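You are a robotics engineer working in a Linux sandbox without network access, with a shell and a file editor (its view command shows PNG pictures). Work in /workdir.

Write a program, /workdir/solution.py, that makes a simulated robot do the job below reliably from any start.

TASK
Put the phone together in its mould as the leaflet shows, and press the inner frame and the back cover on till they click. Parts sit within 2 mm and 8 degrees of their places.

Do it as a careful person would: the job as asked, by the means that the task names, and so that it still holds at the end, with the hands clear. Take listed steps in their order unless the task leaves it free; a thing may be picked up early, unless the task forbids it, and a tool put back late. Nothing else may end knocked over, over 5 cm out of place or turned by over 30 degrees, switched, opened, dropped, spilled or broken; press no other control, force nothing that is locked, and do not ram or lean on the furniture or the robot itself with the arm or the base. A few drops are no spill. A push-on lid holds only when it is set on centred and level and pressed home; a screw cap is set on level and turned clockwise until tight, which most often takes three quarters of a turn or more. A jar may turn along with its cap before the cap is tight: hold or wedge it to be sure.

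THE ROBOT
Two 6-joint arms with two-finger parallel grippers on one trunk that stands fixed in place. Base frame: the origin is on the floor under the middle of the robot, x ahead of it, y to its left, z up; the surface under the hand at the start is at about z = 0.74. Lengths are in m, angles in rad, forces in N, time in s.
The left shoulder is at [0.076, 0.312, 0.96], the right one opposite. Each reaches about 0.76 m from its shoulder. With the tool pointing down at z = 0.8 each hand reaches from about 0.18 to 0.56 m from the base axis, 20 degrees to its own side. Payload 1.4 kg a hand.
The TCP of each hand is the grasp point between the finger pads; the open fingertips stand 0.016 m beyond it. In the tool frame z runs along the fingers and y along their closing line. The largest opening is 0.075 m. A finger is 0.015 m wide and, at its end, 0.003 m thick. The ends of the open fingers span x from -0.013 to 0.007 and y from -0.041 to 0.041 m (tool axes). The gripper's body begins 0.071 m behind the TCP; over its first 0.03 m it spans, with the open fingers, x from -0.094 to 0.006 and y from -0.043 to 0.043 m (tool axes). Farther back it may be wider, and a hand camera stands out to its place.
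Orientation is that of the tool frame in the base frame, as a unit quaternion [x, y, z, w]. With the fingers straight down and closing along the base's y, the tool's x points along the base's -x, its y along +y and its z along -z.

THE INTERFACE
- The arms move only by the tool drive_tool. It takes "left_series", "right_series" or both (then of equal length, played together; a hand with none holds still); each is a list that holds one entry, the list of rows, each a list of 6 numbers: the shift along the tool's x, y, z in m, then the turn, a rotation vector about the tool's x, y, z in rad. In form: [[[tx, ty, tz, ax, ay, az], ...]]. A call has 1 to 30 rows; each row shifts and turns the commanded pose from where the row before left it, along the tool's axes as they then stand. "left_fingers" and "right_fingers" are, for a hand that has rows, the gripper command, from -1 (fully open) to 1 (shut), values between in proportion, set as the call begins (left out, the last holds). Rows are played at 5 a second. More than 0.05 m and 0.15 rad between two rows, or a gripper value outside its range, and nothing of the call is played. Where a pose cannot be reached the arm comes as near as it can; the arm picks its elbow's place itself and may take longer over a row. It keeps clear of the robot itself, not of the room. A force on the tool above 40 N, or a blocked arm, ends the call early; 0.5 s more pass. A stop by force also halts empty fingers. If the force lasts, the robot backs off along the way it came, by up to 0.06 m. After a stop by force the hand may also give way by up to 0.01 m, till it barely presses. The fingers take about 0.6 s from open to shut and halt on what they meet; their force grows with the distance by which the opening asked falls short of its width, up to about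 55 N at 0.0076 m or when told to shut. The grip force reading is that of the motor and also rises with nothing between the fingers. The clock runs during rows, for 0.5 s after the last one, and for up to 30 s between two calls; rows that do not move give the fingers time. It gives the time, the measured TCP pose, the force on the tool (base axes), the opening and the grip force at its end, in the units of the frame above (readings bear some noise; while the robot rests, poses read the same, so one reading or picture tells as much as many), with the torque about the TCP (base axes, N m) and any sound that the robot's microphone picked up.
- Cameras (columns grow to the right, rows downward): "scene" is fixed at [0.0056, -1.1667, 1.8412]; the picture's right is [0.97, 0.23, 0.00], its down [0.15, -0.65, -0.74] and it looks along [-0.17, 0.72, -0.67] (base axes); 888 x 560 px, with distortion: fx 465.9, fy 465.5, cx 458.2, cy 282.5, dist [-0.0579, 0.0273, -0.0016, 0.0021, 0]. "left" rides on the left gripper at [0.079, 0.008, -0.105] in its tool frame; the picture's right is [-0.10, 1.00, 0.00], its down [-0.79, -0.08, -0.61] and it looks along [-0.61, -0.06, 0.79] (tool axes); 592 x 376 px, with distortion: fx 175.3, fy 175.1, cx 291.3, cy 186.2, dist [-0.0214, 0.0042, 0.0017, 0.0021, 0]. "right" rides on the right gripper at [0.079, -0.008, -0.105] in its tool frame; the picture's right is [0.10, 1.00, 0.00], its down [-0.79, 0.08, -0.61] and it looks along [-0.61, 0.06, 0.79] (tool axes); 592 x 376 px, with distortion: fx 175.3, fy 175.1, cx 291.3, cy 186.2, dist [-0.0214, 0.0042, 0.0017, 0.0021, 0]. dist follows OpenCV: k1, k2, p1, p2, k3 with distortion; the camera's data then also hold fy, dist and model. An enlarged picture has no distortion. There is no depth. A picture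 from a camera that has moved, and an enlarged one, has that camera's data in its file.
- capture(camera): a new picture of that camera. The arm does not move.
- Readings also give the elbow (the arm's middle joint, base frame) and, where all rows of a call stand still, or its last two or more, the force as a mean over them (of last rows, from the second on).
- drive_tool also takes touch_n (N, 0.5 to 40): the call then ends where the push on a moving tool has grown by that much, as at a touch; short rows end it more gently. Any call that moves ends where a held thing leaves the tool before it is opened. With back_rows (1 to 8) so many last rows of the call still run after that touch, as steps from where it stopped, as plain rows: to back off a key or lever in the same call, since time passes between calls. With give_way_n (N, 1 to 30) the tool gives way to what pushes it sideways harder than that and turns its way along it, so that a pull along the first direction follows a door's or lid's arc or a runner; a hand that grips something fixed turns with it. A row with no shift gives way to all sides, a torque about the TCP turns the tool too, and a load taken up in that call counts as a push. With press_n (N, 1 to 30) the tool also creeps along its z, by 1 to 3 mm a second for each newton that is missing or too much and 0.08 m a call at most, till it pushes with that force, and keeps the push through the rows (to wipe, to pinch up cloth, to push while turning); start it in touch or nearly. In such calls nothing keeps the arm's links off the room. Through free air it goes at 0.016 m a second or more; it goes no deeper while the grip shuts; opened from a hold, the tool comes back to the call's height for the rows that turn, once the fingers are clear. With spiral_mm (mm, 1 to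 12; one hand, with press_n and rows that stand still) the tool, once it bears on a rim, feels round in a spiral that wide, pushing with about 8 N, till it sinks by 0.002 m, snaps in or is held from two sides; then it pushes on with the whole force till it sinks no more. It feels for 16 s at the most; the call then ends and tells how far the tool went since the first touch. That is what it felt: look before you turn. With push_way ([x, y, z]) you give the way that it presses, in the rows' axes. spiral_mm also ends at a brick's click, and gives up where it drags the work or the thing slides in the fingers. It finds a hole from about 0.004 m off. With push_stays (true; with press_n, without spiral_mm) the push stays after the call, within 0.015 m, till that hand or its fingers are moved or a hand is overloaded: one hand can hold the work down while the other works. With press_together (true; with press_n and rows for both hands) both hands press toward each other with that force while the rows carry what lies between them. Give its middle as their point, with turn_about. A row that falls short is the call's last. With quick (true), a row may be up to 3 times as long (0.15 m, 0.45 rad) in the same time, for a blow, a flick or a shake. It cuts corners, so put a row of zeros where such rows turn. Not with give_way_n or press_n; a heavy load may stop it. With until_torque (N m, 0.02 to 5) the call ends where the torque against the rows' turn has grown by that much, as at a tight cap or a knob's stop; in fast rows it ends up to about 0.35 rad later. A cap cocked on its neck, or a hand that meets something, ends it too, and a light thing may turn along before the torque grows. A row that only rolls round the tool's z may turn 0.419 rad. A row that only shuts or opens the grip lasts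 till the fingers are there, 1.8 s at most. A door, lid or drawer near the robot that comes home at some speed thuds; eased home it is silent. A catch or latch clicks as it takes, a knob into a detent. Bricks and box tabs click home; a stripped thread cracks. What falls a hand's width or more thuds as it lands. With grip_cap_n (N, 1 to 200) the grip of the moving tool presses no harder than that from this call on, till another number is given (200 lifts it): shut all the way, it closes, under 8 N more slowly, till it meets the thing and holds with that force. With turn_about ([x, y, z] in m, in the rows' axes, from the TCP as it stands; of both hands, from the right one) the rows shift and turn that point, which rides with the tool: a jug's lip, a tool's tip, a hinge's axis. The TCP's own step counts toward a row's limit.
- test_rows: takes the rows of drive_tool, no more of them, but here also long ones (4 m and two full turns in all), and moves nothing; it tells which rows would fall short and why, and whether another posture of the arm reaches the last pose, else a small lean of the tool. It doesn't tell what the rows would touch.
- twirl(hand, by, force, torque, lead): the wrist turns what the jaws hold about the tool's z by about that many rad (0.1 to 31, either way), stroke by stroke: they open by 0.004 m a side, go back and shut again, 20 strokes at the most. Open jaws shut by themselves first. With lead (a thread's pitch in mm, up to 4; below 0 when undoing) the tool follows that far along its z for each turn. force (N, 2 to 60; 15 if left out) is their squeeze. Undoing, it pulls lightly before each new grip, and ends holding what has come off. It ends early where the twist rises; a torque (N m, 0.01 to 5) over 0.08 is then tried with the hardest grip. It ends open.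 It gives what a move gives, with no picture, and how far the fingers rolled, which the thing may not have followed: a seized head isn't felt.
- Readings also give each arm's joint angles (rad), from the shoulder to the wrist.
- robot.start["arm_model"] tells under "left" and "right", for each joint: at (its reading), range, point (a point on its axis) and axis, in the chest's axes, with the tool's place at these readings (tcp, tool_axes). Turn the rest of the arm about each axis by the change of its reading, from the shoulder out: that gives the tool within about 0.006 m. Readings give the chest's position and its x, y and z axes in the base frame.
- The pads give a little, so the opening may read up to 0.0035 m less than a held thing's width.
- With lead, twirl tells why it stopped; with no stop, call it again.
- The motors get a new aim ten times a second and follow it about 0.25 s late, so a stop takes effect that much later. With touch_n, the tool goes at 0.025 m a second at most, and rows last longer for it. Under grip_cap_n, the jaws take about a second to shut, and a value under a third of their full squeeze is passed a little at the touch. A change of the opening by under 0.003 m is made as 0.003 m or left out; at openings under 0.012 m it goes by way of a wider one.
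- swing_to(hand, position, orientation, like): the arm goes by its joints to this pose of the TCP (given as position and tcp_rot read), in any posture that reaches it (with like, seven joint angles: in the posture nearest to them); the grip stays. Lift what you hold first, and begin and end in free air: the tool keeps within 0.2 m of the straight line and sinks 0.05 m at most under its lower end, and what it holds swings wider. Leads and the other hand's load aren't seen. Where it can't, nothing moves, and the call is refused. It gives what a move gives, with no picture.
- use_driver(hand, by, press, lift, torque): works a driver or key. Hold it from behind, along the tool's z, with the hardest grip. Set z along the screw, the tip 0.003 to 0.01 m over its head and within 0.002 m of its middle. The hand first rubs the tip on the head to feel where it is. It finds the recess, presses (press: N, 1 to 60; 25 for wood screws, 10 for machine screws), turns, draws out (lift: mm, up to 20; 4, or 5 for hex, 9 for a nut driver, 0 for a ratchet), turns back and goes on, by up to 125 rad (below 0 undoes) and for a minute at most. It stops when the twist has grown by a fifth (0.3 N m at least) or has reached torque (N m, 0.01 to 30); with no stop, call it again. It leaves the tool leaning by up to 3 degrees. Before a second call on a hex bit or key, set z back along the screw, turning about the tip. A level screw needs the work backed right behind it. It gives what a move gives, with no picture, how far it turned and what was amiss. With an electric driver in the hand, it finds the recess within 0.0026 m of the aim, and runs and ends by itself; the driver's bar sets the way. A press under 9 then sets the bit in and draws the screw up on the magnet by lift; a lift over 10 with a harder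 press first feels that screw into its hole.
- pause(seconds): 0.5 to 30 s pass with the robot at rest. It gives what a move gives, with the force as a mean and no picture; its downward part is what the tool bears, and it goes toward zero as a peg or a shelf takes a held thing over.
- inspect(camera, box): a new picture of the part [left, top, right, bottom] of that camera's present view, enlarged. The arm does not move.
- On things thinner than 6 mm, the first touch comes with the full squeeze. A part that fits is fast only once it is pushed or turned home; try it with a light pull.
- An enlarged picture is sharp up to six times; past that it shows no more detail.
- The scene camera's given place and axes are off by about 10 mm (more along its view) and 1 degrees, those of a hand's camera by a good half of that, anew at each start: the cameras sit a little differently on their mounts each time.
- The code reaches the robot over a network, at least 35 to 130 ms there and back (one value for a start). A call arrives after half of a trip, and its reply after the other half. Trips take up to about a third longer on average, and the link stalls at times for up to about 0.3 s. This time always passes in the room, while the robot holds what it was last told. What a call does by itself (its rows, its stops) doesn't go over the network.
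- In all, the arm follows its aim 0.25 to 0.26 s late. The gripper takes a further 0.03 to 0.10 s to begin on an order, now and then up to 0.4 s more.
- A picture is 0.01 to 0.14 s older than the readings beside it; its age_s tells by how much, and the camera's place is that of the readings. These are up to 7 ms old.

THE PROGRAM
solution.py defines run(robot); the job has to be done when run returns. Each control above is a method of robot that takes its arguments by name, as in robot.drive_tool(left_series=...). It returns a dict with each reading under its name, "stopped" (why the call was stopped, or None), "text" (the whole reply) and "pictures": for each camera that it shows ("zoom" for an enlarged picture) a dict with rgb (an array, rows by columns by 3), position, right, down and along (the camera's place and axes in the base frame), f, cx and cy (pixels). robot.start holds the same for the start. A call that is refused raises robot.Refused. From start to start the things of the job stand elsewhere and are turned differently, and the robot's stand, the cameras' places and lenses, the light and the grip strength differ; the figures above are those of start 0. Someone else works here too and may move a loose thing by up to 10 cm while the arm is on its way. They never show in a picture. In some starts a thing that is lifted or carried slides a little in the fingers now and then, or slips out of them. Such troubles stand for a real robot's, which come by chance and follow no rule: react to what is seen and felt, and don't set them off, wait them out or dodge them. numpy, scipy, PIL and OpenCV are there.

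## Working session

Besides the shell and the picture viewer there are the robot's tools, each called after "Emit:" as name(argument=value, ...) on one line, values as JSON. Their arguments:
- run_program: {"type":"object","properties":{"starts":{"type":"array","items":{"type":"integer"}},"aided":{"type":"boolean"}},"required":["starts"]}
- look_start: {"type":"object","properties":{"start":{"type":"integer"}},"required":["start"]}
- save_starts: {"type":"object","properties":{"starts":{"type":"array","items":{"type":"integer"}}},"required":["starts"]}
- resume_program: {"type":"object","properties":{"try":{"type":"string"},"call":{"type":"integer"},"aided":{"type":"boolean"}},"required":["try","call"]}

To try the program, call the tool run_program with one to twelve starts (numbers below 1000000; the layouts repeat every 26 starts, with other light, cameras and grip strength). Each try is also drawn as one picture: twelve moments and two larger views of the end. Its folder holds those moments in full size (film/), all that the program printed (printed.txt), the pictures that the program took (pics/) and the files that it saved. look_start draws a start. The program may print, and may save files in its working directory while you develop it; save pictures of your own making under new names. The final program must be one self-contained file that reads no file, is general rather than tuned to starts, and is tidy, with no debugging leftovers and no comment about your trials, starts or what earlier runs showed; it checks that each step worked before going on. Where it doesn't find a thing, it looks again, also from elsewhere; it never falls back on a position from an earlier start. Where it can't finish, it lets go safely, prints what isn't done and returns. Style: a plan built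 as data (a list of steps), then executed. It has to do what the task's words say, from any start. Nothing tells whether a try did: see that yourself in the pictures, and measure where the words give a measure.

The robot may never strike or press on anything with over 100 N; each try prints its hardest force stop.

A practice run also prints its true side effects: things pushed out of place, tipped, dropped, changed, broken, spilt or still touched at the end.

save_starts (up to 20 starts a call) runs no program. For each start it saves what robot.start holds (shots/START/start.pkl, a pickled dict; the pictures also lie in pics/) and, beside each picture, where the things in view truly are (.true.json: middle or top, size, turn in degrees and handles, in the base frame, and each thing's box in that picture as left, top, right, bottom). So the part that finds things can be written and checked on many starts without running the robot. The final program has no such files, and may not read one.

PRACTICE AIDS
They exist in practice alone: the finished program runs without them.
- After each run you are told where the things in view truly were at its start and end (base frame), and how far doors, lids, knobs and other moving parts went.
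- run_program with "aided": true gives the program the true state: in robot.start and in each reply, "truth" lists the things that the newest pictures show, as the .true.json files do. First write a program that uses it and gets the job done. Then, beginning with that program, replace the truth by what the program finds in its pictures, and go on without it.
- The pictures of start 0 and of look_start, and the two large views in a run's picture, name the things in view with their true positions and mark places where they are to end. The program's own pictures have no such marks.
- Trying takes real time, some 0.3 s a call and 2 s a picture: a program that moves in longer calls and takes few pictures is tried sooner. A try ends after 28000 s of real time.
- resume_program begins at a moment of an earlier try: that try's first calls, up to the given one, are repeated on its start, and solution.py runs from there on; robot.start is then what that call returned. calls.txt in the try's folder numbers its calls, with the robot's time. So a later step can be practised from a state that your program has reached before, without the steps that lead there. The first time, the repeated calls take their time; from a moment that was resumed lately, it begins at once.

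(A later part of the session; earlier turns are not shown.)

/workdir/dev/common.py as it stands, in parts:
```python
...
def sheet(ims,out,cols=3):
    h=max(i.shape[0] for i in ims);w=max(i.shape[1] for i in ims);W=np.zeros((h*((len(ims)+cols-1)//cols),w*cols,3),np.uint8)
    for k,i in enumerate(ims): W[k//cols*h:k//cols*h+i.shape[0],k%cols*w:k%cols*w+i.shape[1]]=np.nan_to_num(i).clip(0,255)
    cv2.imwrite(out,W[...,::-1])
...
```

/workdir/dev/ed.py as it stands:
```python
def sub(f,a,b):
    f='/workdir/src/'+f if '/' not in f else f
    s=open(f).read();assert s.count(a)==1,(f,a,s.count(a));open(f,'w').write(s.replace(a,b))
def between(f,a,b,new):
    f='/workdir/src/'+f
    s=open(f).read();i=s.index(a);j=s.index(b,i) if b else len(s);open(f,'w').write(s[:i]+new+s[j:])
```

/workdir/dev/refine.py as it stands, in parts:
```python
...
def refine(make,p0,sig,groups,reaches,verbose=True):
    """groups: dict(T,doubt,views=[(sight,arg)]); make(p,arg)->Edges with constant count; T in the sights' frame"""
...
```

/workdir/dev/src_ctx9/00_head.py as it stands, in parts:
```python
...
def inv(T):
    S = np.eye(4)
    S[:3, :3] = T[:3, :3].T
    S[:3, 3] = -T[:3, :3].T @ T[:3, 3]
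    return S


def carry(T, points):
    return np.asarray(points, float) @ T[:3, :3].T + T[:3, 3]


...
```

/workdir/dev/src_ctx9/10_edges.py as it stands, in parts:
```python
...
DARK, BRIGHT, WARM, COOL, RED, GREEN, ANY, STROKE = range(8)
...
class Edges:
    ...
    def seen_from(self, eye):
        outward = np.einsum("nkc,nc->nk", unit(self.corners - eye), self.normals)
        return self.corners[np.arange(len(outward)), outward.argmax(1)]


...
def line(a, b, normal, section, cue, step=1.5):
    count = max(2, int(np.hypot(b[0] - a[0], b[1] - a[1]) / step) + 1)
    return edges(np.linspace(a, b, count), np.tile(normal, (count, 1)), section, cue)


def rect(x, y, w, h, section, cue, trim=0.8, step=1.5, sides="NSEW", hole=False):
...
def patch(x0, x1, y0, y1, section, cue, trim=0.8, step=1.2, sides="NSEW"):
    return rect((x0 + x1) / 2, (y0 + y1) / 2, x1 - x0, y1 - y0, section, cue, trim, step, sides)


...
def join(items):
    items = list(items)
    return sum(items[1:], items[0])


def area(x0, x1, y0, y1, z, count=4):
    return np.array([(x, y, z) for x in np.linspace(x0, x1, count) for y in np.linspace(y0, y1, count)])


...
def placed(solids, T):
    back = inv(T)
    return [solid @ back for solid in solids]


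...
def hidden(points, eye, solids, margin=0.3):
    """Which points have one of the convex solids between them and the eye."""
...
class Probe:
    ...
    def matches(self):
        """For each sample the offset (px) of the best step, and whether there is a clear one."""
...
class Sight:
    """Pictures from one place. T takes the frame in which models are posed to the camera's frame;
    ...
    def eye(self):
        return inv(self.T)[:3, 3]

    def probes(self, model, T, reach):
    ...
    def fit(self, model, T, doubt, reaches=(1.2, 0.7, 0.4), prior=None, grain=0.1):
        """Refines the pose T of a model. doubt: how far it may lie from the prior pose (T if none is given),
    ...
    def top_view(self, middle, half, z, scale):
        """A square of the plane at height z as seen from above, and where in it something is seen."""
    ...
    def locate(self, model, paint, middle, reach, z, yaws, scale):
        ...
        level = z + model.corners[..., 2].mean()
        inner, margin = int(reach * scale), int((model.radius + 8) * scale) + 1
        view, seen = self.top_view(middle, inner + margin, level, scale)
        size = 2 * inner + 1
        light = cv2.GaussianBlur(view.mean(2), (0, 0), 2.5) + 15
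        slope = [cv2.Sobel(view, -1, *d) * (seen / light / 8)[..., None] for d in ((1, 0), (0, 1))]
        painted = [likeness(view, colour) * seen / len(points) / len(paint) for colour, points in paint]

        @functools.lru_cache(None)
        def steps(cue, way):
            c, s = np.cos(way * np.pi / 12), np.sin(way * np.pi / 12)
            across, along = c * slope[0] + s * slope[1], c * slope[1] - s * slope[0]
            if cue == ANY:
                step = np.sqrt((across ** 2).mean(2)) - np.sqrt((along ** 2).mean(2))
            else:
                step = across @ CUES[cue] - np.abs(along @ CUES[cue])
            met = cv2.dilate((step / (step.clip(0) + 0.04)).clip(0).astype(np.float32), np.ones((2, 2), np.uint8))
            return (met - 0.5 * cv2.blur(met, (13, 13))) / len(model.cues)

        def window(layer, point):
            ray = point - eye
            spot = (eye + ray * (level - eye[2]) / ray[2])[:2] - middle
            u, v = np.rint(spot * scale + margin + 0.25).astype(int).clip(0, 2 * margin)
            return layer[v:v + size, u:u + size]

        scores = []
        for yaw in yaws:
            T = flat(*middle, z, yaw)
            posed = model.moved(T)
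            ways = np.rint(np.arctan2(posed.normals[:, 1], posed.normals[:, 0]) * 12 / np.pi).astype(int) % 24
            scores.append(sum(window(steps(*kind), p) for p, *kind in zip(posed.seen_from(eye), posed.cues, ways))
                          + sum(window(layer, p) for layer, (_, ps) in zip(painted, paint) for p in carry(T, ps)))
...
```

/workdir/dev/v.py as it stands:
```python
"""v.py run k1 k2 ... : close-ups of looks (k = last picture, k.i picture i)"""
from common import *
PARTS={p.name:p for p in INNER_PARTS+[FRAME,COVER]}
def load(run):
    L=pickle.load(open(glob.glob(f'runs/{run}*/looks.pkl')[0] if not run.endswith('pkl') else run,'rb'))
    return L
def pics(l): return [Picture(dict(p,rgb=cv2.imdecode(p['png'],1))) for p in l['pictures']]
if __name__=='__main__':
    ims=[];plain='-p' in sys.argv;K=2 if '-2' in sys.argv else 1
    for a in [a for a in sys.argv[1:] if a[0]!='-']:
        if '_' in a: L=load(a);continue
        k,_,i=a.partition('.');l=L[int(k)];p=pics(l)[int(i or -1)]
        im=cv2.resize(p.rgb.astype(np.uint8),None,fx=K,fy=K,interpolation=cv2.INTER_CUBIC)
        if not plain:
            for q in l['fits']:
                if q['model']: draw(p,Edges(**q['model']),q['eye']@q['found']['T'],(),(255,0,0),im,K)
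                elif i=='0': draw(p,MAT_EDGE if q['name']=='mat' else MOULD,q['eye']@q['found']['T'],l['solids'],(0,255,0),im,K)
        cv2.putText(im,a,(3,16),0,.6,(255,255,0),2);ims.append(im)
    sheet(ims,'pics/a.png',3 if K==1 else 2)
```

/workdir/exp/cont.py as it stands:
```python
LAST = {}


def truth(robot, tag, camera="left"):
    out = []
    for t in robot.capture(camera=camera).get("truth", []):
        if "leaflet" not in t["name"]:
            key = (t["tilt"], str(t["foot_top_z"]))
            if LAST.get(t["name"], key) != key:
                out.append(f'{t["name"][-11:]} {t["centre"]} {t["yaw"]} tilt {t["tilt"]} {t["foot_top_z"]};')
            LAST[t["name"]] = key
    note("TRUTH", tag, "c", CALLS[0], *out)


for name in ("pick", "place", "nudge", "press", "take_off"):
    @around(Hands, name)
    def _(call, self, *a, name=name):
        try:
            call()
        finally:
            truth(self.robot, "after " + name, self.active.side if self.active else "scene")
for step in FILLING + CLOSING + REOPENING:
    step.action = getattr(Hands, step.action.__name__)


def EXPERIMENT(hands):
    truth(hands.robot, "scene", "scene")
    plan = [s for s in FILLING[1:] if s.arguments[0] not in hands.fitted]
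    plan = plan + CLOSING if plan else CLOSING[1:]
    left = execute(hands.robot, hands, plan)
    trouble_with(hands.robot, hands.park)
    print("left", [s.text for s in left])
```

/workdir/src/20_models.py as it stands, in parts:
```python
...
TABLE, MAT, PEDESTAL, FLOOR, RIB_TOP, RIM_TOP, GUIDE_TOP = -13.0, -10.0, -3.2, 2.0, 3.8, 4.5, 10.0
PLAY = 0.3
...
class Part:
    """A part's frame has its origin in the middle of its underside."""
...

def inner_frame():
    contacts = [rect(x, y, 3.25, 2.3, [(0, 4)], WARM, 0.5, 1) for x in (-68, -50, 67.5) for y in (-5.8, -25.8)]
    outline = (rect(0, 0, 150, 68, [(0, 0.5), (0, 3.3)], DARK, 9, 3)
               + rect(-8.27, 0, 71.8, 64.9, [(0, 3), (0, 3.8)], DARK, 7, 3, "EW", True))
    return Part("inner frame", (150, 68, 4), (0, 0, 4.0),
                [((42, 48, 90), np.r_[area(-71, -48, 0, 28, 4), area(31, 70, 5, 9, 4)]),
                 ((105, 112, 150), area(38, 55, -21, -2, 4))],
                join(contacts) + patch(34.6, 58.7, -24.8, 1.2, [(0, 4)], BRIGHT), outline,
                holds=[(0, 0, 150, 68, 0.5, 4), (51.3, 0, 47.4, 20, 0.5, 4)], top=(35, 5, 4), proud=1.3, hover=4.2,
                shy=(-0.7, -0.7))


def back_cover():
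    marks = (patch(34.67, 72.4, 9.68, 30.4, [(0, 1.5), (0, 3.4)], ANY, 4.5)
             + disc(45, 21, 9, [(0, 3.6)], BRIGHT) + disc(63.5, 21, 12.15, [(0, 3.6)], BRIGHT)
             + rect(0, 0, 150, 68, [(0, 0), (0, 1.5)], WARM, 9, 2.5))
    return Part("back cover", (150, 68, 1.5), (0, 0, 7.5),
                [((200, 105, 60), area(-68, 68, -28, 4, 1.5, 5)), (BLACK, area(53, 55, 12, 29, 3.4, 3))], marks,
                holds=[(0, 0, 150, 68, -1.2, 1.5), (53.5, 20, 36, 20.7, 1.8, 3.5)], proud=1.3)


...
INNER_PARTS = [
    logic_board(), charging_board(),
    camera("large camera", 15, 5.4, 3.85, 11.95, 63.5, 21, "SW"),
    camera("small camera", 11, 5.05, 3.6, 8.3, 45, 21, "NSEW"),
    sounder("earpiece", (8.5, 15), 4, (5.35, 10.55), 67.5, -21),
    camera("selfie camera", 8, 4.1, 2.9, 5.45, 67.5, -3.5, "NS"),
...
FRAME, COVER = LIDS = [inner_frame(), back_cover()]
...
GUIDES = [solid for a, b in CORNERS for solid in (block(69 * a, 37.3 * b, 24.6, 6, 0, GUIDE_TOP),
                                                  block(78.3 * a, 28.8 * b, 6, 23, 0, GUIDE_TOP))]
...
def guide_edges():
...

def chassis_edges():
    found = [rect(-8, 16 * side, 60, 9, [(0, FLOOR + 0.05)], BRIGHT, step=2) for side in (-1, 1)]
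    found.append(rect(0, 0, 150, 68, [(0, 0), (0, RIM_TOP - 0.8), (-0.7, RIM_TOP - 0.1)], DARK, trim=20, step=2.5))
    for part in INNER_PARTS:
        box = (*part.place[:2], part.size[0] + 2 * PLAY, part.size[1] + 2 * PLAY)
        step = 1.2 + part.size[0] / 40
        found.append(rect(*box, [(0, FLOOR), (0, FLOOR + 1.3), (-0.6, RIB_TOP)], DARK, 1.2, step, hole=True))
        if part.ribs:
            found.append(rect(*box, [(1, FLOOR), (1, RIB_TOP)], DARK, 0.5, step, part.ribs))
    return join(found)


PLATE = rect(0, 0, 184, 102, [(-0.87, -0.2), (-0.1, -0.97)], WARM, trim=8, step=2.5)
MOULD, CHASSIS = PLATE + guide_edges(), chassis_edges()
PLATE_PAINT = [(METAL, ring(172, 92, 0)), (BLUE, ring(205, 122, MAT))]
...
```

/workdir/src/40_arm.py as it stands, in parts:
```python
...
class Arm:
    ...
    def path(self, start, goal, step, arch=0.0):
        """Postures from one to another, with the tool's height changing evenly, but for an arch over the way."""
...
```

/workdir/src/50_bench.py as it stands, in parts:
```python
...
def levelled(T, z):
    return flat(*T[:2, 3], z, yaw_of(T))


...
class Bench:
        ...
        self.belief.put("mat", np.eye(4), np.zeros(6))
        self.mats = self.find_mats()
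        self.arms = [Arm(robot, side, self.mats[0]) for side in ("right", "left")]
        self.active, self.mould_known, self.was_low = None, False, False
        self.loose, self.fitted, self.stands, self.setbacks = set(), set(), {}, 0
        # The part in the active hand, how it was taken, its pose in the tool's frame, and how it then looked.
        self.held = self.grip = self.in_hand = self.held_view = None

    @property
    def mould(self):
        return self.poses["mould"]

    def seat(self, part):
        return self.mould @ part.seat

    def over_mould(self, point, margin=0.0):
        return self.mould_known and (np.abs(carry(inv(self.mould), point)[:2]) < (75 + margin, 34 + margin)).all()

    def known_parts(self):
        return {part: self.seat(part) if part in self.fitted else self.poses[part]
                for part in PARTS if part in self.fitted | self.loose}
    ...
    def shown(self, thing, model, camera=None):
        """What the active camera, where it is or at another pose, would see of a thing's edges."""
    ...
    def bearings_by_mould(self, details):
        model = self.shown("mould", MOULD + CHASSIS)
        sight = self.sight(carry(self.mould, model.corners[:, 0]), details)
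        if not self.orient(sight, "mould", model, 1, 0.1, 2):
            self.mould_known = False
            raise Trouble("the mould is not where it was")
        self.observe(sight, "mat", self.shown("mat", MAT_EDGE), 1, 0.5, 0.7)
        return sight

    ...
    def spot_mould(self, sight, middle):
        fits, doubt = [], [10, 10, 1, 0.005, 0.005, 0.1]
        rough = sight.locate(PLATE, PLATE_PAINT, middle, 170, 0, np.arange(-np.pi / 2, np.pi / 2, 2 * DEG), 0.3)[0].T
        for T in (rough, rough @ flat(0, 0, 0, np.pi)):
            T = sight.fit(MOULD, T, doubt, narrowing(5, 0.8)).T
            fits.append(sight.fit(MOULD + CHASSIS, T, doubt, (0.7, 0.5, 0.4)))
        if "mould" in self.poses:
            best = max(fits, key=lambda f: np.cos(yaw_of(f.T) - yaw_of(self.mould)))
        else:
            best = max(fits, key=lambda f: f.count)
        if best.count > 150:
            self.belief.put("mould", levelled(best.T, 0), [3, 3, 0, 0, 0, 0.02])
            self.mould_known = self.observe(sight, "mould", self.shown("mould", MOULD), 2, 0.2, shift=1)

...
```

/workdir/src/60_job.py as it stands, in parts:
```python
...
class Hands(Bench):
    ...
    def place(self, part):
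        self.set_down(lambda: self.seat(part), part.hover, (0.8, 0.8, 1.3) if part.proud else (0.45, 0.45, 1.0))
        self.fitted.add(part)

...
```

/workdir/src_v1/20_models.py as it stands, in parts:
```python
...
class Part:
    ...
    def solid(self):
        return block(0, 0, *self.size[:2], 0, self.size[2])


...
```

View /workdir/pics/a.png

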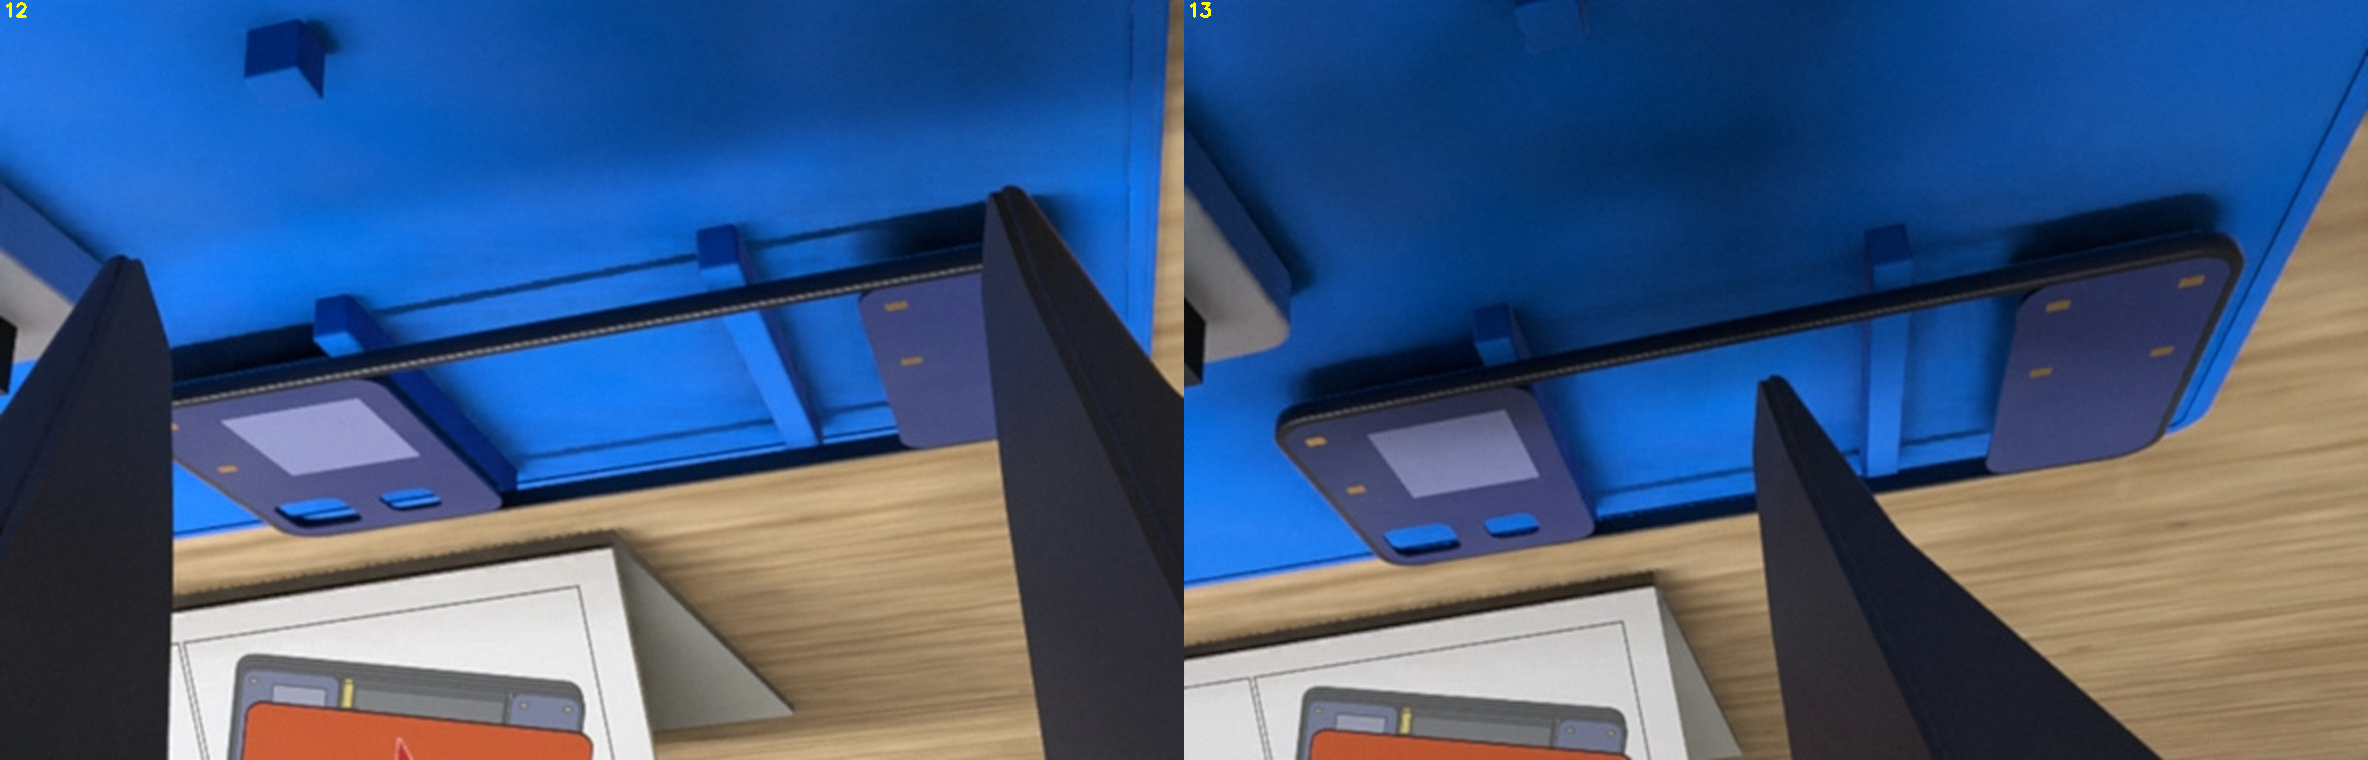

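```bash
cd /workdir; cat > dev/f2.py <<'E'
from refine import *
from v import load,pics
import refine as R
def make(p,a):
    contacts=[rect(x,y,3.25,2.3,[(0,p['zm'])],WARM,0.5,1) for x in (p['c1'],p['c2'],p['c3']) for y in (-5.8,-25.8)]
    out=(rect(0,0,p['L'],p['W'],[(0,p['z0']),(0,p['z1']),(-p['b'],p['z2'])],DARK,9,3)
       +rect((p['e']+p['w'])/2,0,p['e']-p['w'],64.9,[(0,p['zw0']),(0,p['zw1'])],DARK,7,3,'EW',True))
    return join(contacts)+patch(p['s0'],p['s1'],p['t0'],p['t1'],[(0,p['zm'])],BRIGHT)+out
p0=dict(zm=4,c1=-68,c2=-50,c3=67.5,L=150,W=68,z0=1.0,z1=3.0,b=.6,z2=3.9,e=29.5,w=-45,zw0=3,zw1=3.8,s0=34.6,s1=58.7,t0=-24.8,t1=1.2)
groups=[]
for run in ['042_start119','029_start108','029_start104','029_start107','029_start116','029_start113','029_start124','029_start122']:
    L=load(run);n=0
    for k,l in enumerate(L):
        for f in l['fits']:
            if f['name']=='inner frame' and f['ok'] and abs(f['found']['T'][2,3]+3.2)<.7 and f['found']['share']>.6 and (run[:3]!='042' or k<16 or 17<k<21) and n<8:
                n+=1
                S=Sight(pics(l),f['eye'],l['solids'])
                groups.append(dict(T=levelled(f['found']['T'],PEDESTAL),doubt=[1,1,.25,.003,.003,.01],views=[(S,0)]))
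print(len(groups))
p=refine(make,p0,dict(zm=.3,L=1,W=1),groups,[2,1.5,1,.7,.5,.4])
for m in (FRAME.edges,make(p,0)):
    print(np.array([g['views'][0][0].fit(m,g['T'],[.5,.5,.3,.003,.003,.01],(.6,.45)).share for g in groups]))
pickle.dump((groups,p),open('/tmp/fr.pkl','wb'))
E
cd dev; timeout 570 python3 f2.py
```

```text
48
zm=4.56(5) c1=-67.78(2) c2=-49.87(2) c3=67.52(2) L=148.98(5) W=67.49(2) z0=1.48(5) z1=4.02(5) b=0.60(200) z2=3.90(200) e=27.85(2) w=-42.61(3) zw0=0.23(8) zw1=0.73(6) s0=34.63(1) s1=58.65(2) t0=-24.86(1) t1=1.16(1) | med miss mm 0.055 clear 0.93
[0.64 0.68 0.67 0.68 0.65 0.68 0.67 0.66 0.83 0.82 0.8  0.79 0.84 0.8  0.83 0.77 0.8  0.78 0.79 0.81 0.78 0.79 0.81 0.79 0.78 0.78 0.87 0.87 0.89 0.83 0.89 0.87 0.87 0.7  0.86 0.94 0.89 0.88 0.88 0.84 0.85 0.85 0.79
 0.78 0.77 0.76 0.76 0.71]
[0.77 0.81 0.81 0.81 0.81 0.86 0.8  0.81 0.85 0.85 0.83 0.85 0.91 0.88 0.88 0.87 0.89 0.87 0.77 0.81 0.78 0.8  0.79 0.79 0.81 0.82 0.91 0.92 0.94 0.9  0.92 0.9  0.91 0.82 0.88 0.95 0.88 0.89 0.94 0.88 0.88 0.86 0.88
 0.86 0.85 0.89 0.85 0.85]
```

```bash
cd /workdir; cat > dev/f3.py <<'E'
from refine import *
groups,p=pickle.load(open('/tmp/fr.pkl','rb'))
ims=[]
for gi in (0,3,8,12,18,26,40,44):
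    g=groups[gi];S=g['views'][0][0]
    S2=Sight(S.pictures,S.T@g['T'],S.solids)
    k=6
    v,seen=S2.top_view(np.zeros(2),85*k,float(sys.argv[1]),k)
    v=(255*(v/255)**.6)[45*k:125*k].astype(np.uint8).copy()
    for x in (-75,-45,-42.5,27.5,30,75): cv2.line(v,(int((85+x)*k),38*k),(int((85+x)*k),42*k),(255,0,0),1)
    for y in (-34,34): cv2.line(v,(80*k,int((40+y)*k)),(90*k,int((40+y)*k)),(255,0,0),1)
    cv2.putText(v,str(S2.eye.round()),(3,16),0,.6,(255,255,0),2)
    ims.append(v)
sheet(ims,'pics/a.png',2)
E
cd dev; python3 f3.py 4.5
```

```text
(no output)
```

View /workdir/pics/a.png

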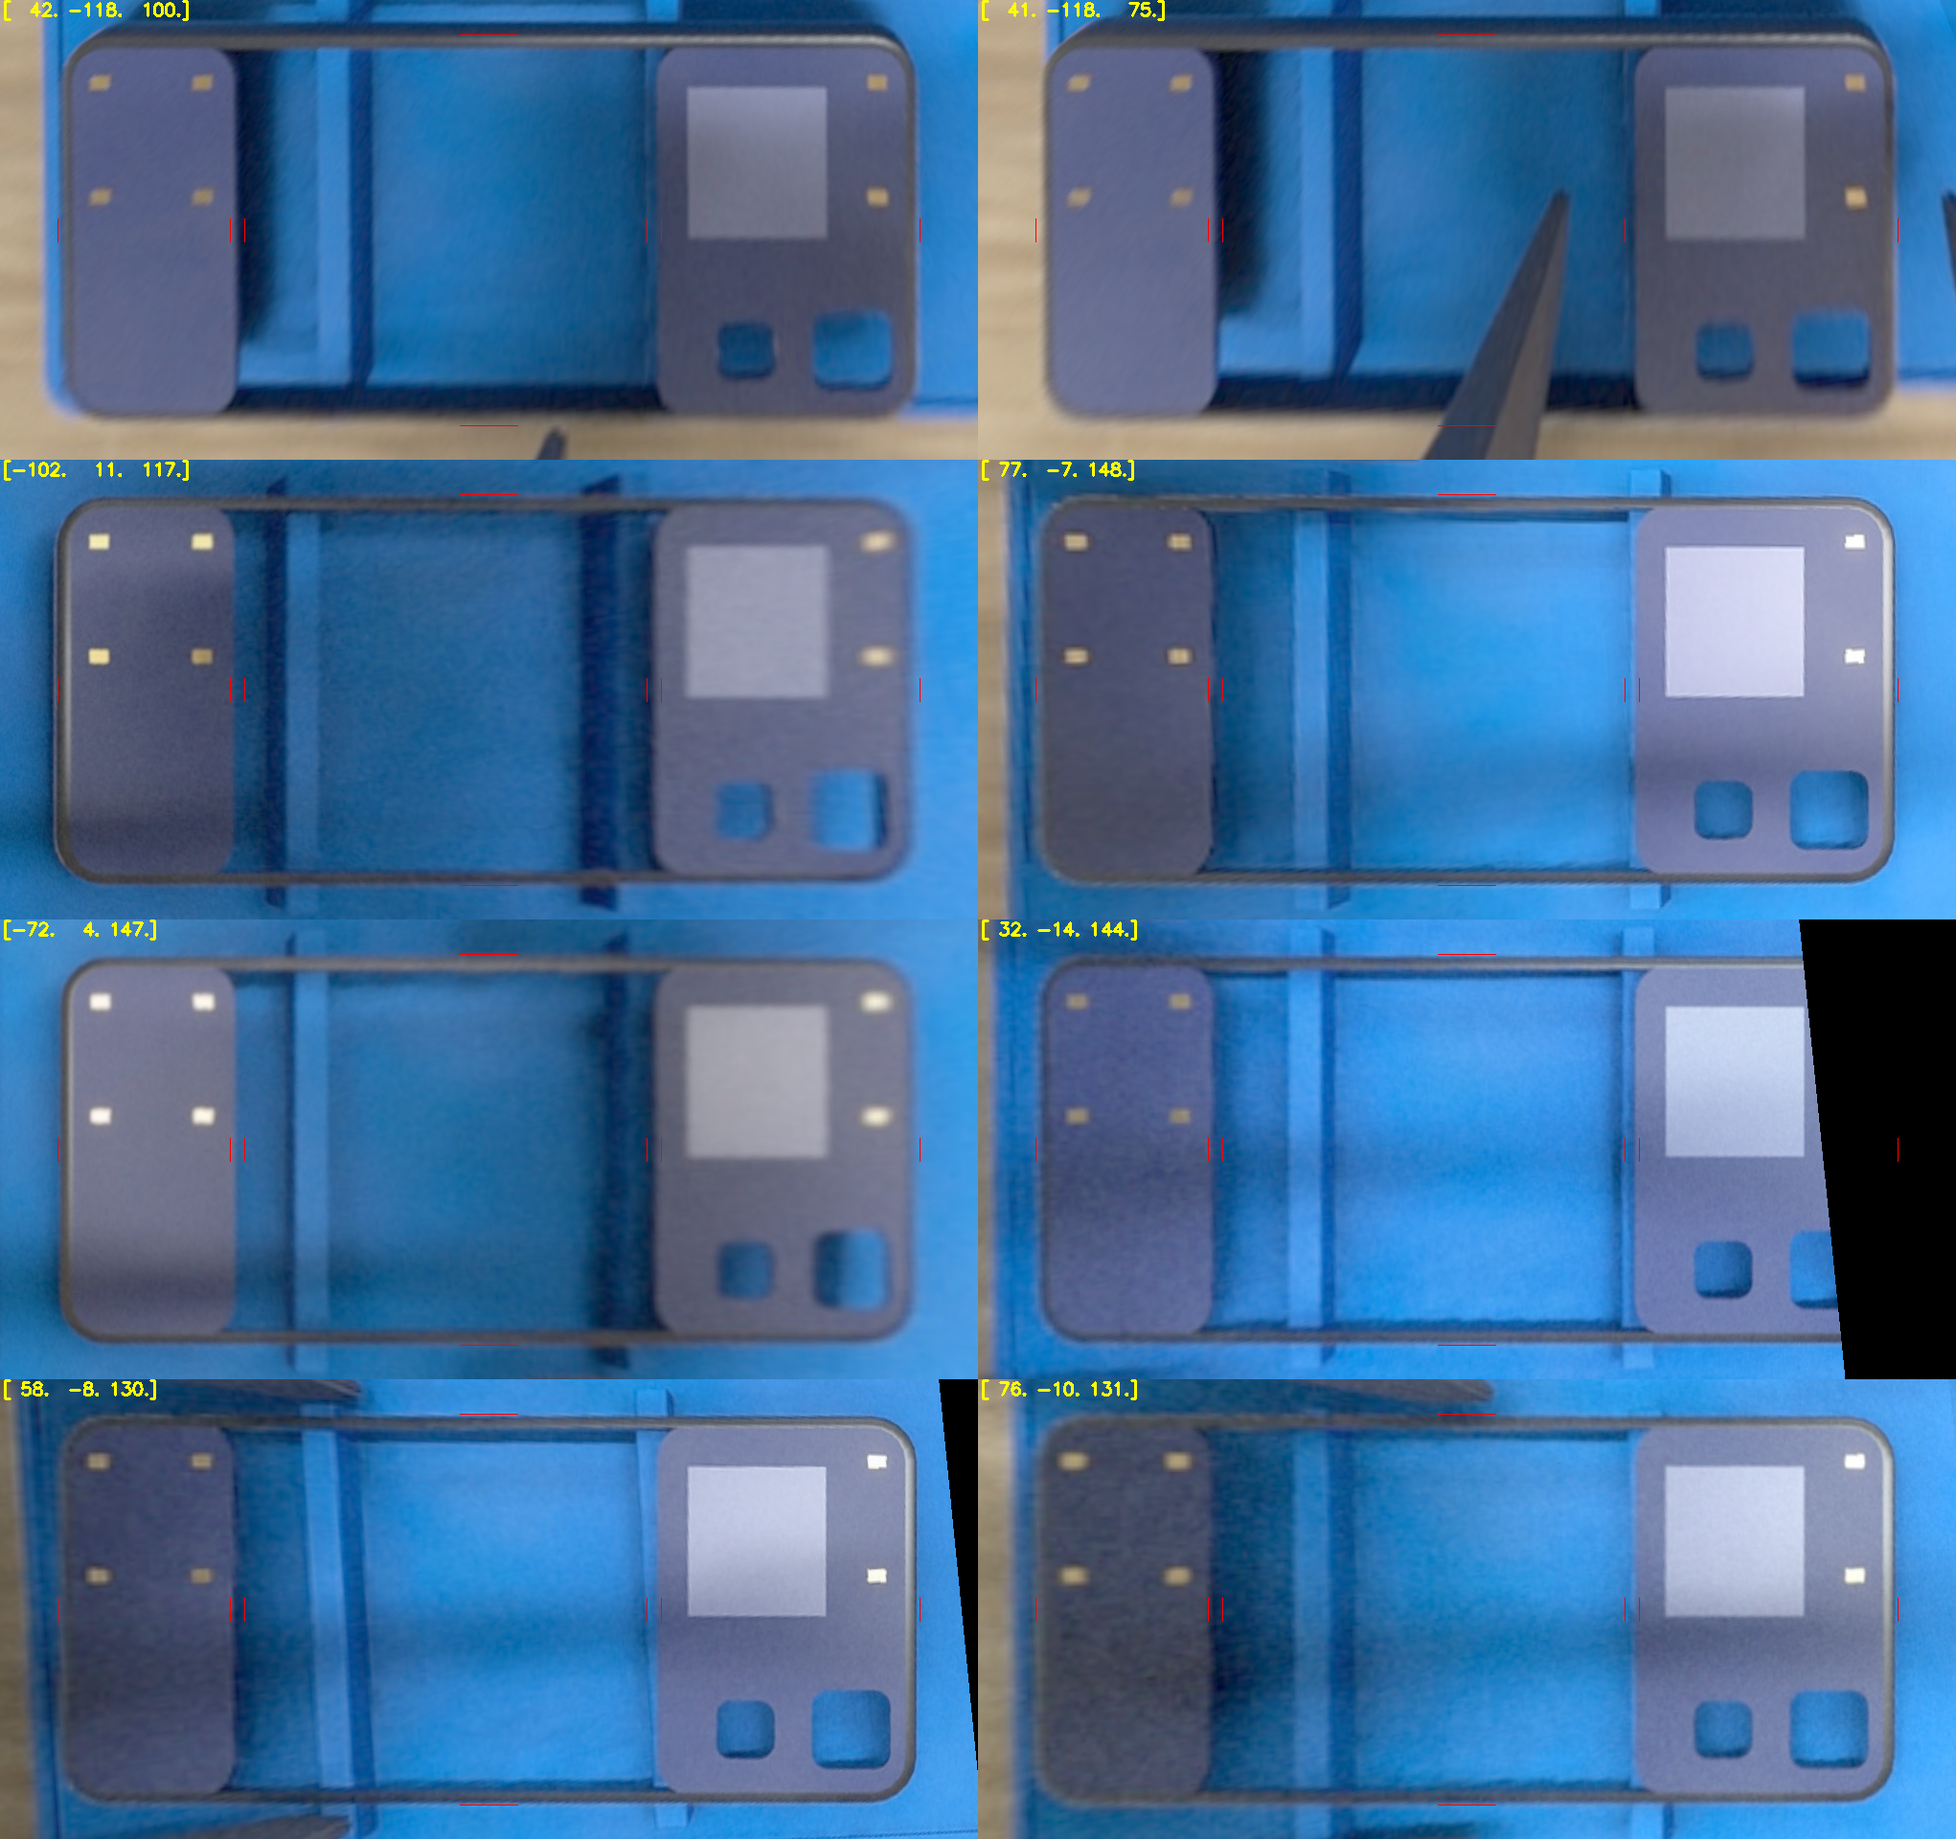

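```bash
cd /workdir; sed -i "s/\[(0,p\['zw0'\]),(0,p\['zw1'\])\],DARK,7,3/[(0,p['zw0']),(0,p['zw1'])],WARM,7,2/; s/dict(zm=.3,L=1,W=1)/dict(zm=.001,L=1,W=1,zw0=.5,zw1=.2)/; s/e=29.5,w=-45/e=29.3,w=-44.3/; s/\[2,1.5,1,.7,.5,.4\]/[1.2,1,.7,.5,.4]/; s/doubt=\[1,1,.25/doubt=[1,1,.6/" dev/f2.py; cd dev; timeout 570 python3 f2.py; python3 - <<'E'
import pickle,sys
from refine import *
groups,p=pickle.load(open('/tmp/fr.pkl','rb'))
print(np.array([g['T'][2,3] for g in groups]))
E
```

```text
48
zm=4.00(0) c1=-67.85(2) c2=-49.91(2) c3=67.58(2) L=149.13(4) W=67.54(2) z0=0.90(2) z1=3.47(1) b=0.71(5) z2=3.81(0) e=29.18(1) w=-44.23(2) zw0=3.51(3) zw1=3.59(2) s0=34.65(1) s1=58.70(2) t0=-24.87(1) t1=1.17(1) | med miss mm 0.052 clear 0.96
[0.64 0.67 0.66 0.67 0.71 0.68 0.67 0.66 0.82 0.82 0.8  0.79 0.84 0.82 0.84 0.77 0.8  0.79 0.8  0.82 0.79 0.79 0.81 0.78 0.78 0.79 0.87 0.87 0.88 0.82 0.88 0.87 0.86 0.7  0.86 0.94 0.88 0.88 0.88 0.83 0.84 0.83 0.78
 0.78 0.76 0.76 0.74 0.68]
[0.81 0.84 0.84 0.85 0.86 0.9  0.82 0.85 0.93 0.91 0.89 0.89 0.96 0.88 0.93 0.89 0.91 0.91 0.88 0.91 0.87 0.87 0.91 0.85 0.85 0.83 0.99 0.99 0.99 0.96 0.98 0.95 0.95 0.88 0.96 1.   0.95 0.97 1.   0.95 0.96 0.93 0.97
 0.95 0.86 0.87 0.87 0.87]
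[-3.3  -3.13 -3.33 -3.19 -3.11 -3.16 -3.11 -3.2  -2.98 -3.01 -3.08 -2.64 -2.85 -2.85 -2.75 -2.85 -2.98 -2.63 -2.33 -2.63 -2.73 -2.62 -1.91 -2.4  -2.66 -2.17 -2.42 -2.9  -2.55 -2.19 -2.81 -3.17 -2.87 -2.98 -2.24 -2.98
 -2.18 -2.23 -2.55 -2.41 -2.62 -2.25 -3.3  -3.29 -2.7  -2.83 -2.73 -2.49]
```

```bash
cd /workdir; python3 - <<'E'
import sys
sys.path.insert(0,'dev')
from ed import *
between('20_models.py','def inner_frame():','def back_cover():','''def inner_frame():
    contacts = [rect(x, y, 3.25, 2.3, [(0, 4.5)], WARM, 0.5, 1) for x in (-67.85, -49.9, 67.55) for y in (-5.8, -25.8)]
    outline = (rect(0, 0, 149.1, 67.5, [(0, 1.4), (0, 3.95), (-0.7, 4.3)], DARK, 9, 3)
               + rect(-7.5, 0, 73.4, 64.9, [(0, 4), (0, 4.1)], WARM, 7, 3, "EW", True))
    return Part("inner frame", (150, 68, 4.5), (0, 0, 3.5),
                [((42, 48, 90), np.r_[area(-71, -48, 0, 28, 4.5), area(31, 70, 5, 9, 4.5)]),
                 ((105, 112, 150), area(38, 55, -21, -2, 4.5))],
                join(contacts) + patch(34.65, 58.7, -24.85, 1.17, [(0, 4.5)], BRIGHT), outline,
                holds=[(0, 0, 150, 68, 0.8, 4.5), (51.9, 0, 45.4, 20, 0.8, 4.5)], top=(35, 5, 4.5), proud=1.3, hover=4.2,
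                shy=(-0.7, -0.7))


''')
E
python3 dev/v.py 042_start119 5.0 6.0 -2
```

```text
(no output)
```

View /workdir/pics/a.png

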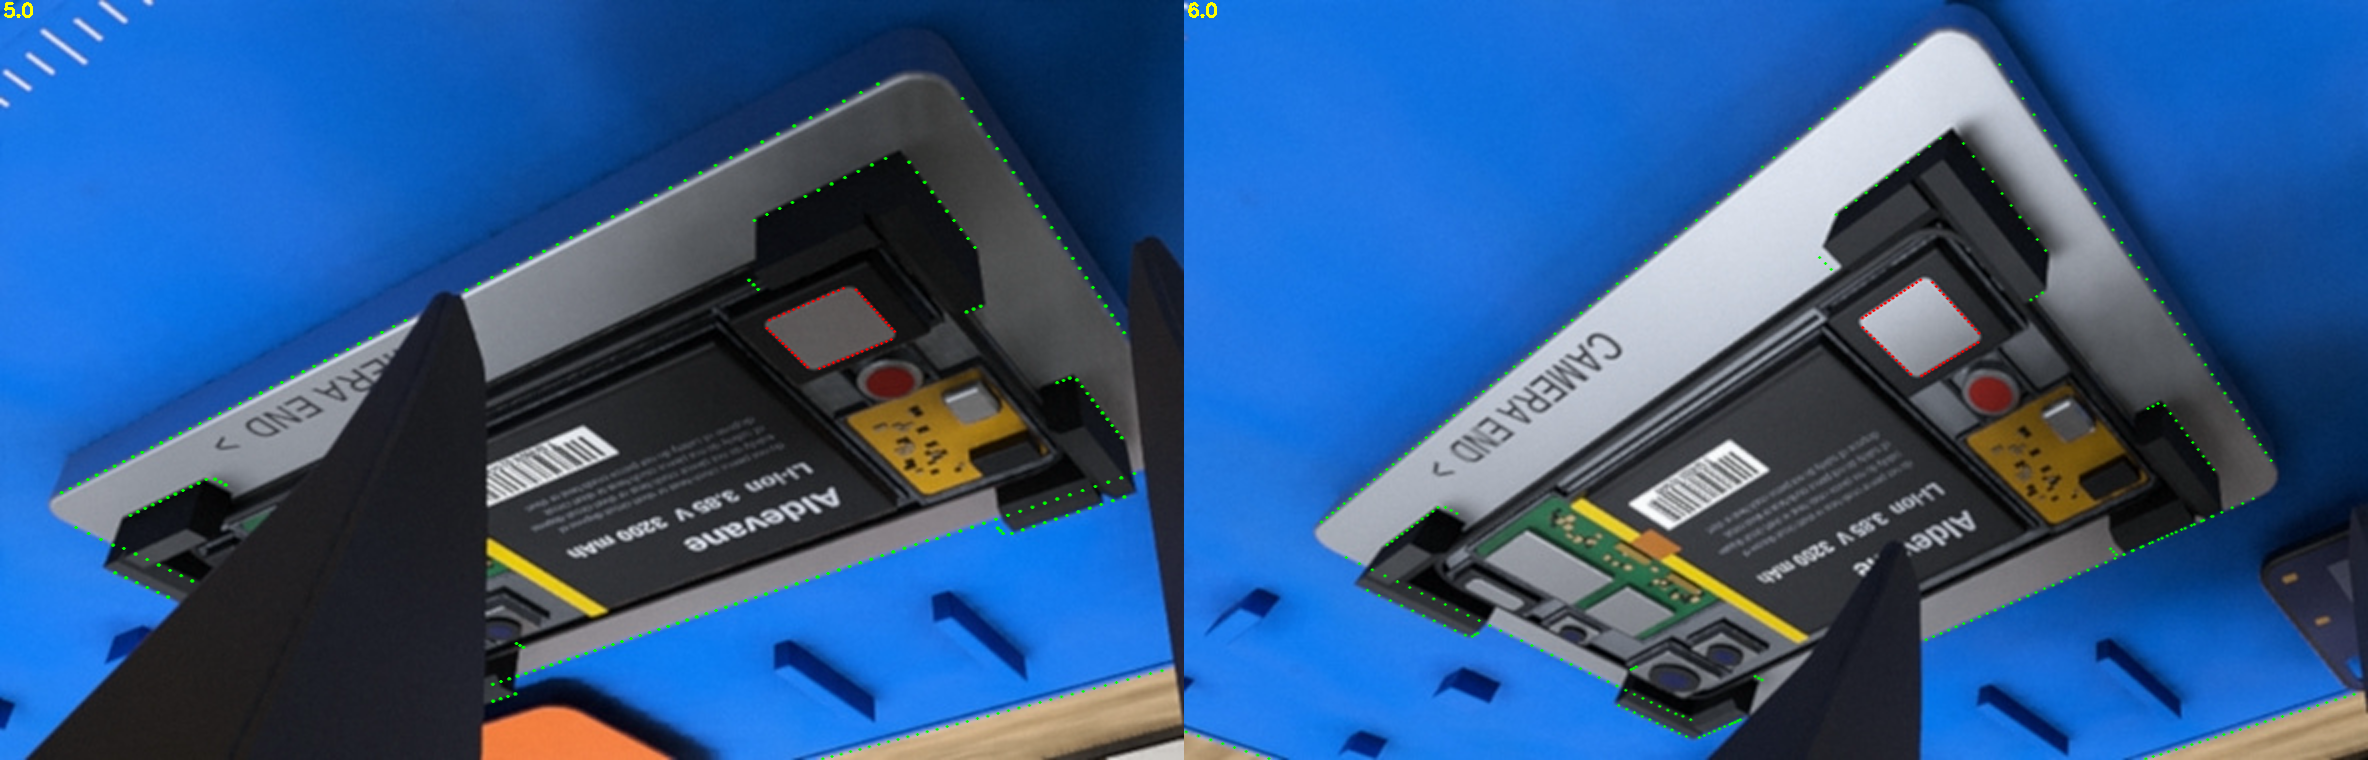

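```bash
cd /workdir; cat > dev/m7.py <<'E'
from common import *
from v import load,pics
import collections
G={'plate':PLATE,'guides':guide_edges(),'strips':join([rect(-8, 16 * side, 60, 9, [(0, FLOOR + 0.05)], BRIGHT, step=2) for side in (-1, 1)]),
 'outline':rect(0, 0, 150, 68, [(0, 0), (0, RIM_TOP - 0.8), (-0.7, RIM_TOP - 0.1)], DARK, trim=20, step=2.5)}
for part in INNER_PARTS:
    box = (*part.place[:2], part.size[0] + 2 * PLAY, part.size[1] + 2 * PLAY);step = 1.2 + part.size[0] / 40
    G['p '+part.name]=rect(*box, [(0, FLOOR), (0, FLOOR + 1.3), (-0.6, RIB_TOP)], DARK, 1.2, step, hole=True)
    if part.ribs: G['r '+part.name]=rect(*box, [(1, FLOOR), (1, RIB_TOP)], DARK, 0.5, step, part.ribs)
PP={p.name:p for p in PARTS}
st=collections.defaultdict(lambda:np.zeros(2))
for run in ['029_start119','029_start108','029_start104','029_start113','029_start124','042_start119']:
    L=load(run)
    for k,l in enumerate(L[::2]):
        f=[f for f in l['fits'] if f['name']=='mould' and f['ok']]
        if not f or l['fits'][0]['name']!='mould': continue
        f=f[-1];T=f['found']['T'];S=Sight(pics(l),f['eye'],l['solids']);eye=S.eye
        sol=[PP[n].solid@inv(T@PP[n].seat) for n in l['fitted']]
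        for name,m in G.items():
            P=carry(T,m.seen_from(carry(inv(T),eye)))
            m=m[~hidden(P,eye,placed(GUIDES,T),-.3)&~hidden(P,eye,sol,.7)]
            if len(m.cues)==0: continue
            for p in S.probes(m,T,.45):
                o,c=p.matches();met=c&(abs(o)<np.maximum(.2*p.scale,.7))
                key=(name,'in' if name[2:] in l['fitted'] else 'late' if 'battery' in l['fitted'] and name[1]!=' ' else 'empty')
                if 'inner frame' in l['fitted']: key=(name,'frame')
                st[key]+=(met.sum(),len(met));st[('n',key[1])]+=(0,0)
for k in sorted(st): print(k,'%.2f'%(st[k][0]/max(st[k][1],1)),int(st[k][1]))
E
cd dev; timeout 570 python3 m7.py
```

```text
('guides', 'empty') 0.61 12846
('guides', 'frame') 0.85 1968
('guides', 'late') 0.75 2263
('n', 'empty') 0.00 0
('n', 'frame') 0.00 0
('n', 'in') 0.00 0
('n', 'late') 0.00 0
('outline', 'empty') 0.94 13987
('outline', 'frame') 0.94 48
('outline', 'late') 0.78 2047
('p battery', 'empty') 0.85 10654
('p battery', 'in') 0.00 17
('p charging board', 'empty') 0.69 990
('p charging board', 'in') 0.56 3728
('p earpiece', 'empty') 0.88 2289
('p earpiece', 'in') 0.00 30
('p large camera', 'empty') 0.69 1156
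('p large camera', 'in') 0.95 44
('p logic board', 'empty') 0.36 132
('p logic board', 'in') 0.36 7488
('p loudspeaker', 'empty') 0.85 4288
('p loudspeaker', 'in') 0.00 6
('p motor', 'empty') 0.75 1860
('p motor', 'in') 1.00 6
('p selfie camera', 'empty') 0.78 1930
('p selfie camera', 'in') 0.36 14
('p small camera', 'empty') 0.76 1528
('p small camera', 'in') 0.68 84
('plate', 'empty') 0.85 23277
('plate', 'frame') 0.99 3260
('plate', 'late') 0.92 4335
('r charging board', 'empty') 0.52 309
('r charging board', 'in') 0.54 1089
('r earpiece', 'empty') 0.63 507
('r earpiece', 'in') 0.66 184
('r large camera', 'empty') 0.86 660
('r large camera', 'in') 0.91 1367
('r logic board', 'empty') 0.06 33
('r logic board', 'in') 0.52 4200
('r loudspeaker', 'empty') 0.34 1393
('r loudspeaker', 'in') 0.38 157
('r motor', 'empty') 0.58 1093
('r motor', 'in') 0.76 296
('r selfie camera', 'empty') 0.72 1132
('r selfie camera', 'in') 0.91 260
('r small camera', 'empty') 0.69 1761
('r small camera', 'in') 0.94 1393
('strips', 'empty') 0.97 17181
```

```bash
cd /workdir; python3 - <<'E'
import sys
sys.path.insert(0,'dev')
from ed import *
between('20_models.py','def chassis_edges():','PLATE = rect(','''@functools.lru_cache(None)
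def chassis_edges(filled):
    """The edges that the chassis shows with these parts in it."""
    found = [rect(-8, 16 * side, 60, 9, [(0, FLOOR + 0.05)], BRIGHT, step=2) for side in (-1, 1)]
    found.append(rect(0, 0, 150, 68, [(0, 0), (0, RIM_TOP - 0.8), (-0.7, RIM_TOP - 0.1)], DARK, trim=20, step=2.5))
    for part in INNER_PARTS:
        box = (*part.place[:2], part.size[0] + 2 * PLAY, part.size[1] + 2 * PLAY)
        step = 1.2 + part.size[0] / 40
        if part not in filled:
            found.append(rect(*box, [(0, FLOOR), (0, FLOOR + 1.3), (-0.6, RIB_TOP)], DARK, 1.2, step, hole=True))
        if part.ribs:
            found.append(rect(*box, [(1, FLOOR), (1, RIB_TOP)], DARK, 0.5, step, part.ribs))
    return join(found)


''')
sub('20_models.py','MOULD, CHASSIS = PLATE + guide_edges(), chassis_edges()','MOULD = PLATE + guide_edges()')
sub('50_bench.py','''    def seat(self, part):''','''    @property
    def mould_edges(self):
        return MOULD + chassis_edges(frozenset(self.fitted))

    def seat(self, part):''')
sub('50_bench.py','self.shown("mould", MOULD + CHASSIS)','self.shown("mould", self.mould_edges)')
sub('50_bench.py','sight.fit(MOULD + CHASSIS, T','sight.fit(self.mould_edges, T')
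sub('20_models.py','@functools.lru_cache(None)\ndef chassis_edges','def chassis_edges')
sub('50_bench.py','chassis_edges(frozenset(self.fitted))','chassis_edges(self.fitted)')
E
grep -n CHASSIS src/*.py; python3 dev/build.py exp/cont.py 029_start119 591
```

```text
211413
```

Emit:
resume_program(try="029_start119", call=591, aided=true)

```text
start 119: the program ran to its end; ended at 1350 s after 197 calls; force stops 0; side effects: none; picture: runs/043_start119/film.png
truly, at the start (base frame, m): green logic board middle [0.438, -0.115, 0.752], turned -87.0 degrees; yellow charging board middle [0.438, 0.175, 0.752], turned -94.0 degrees; large rear camera middle [0.498, -0.105, 0.753], turned -84.0 degrees; small rear camera middle [0.498, -0.165, 0.753], turned -92.0 degrees; earpiece middle [0.413, -0.17, 0.752], turned -94.0 degrees; loudspeaker middle [0.438, 0.235, 0.752], turned -84.0 degrees; slim battery middle [0.601, 0.035, 0.752], turned -87.0 degrees; dark blue inner frame middle [0.598, 0.183, 0.752], turned -90.0 degrees; orange back cover middle [0.598, -0.113, 0.752], turned -90.0 degrees; stripped phone chassis middle [0.493, 0.035, 0.755], turned -90.0 degrees; aluminium phone mould middle [0.493, 0.035, 0.753], turned -90.0 degrees; blue parts mat middle [0.513, 0.035, 0.745], turned -90.0 degrees
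truly, at the end (base frame, m): dark blue inner frame middle [0.494, 0.035, 0.759], turned -90.0 degrees; orange back cover middle [0.494, 0.035, 0.763], turned -90.0 degrees
left []
```

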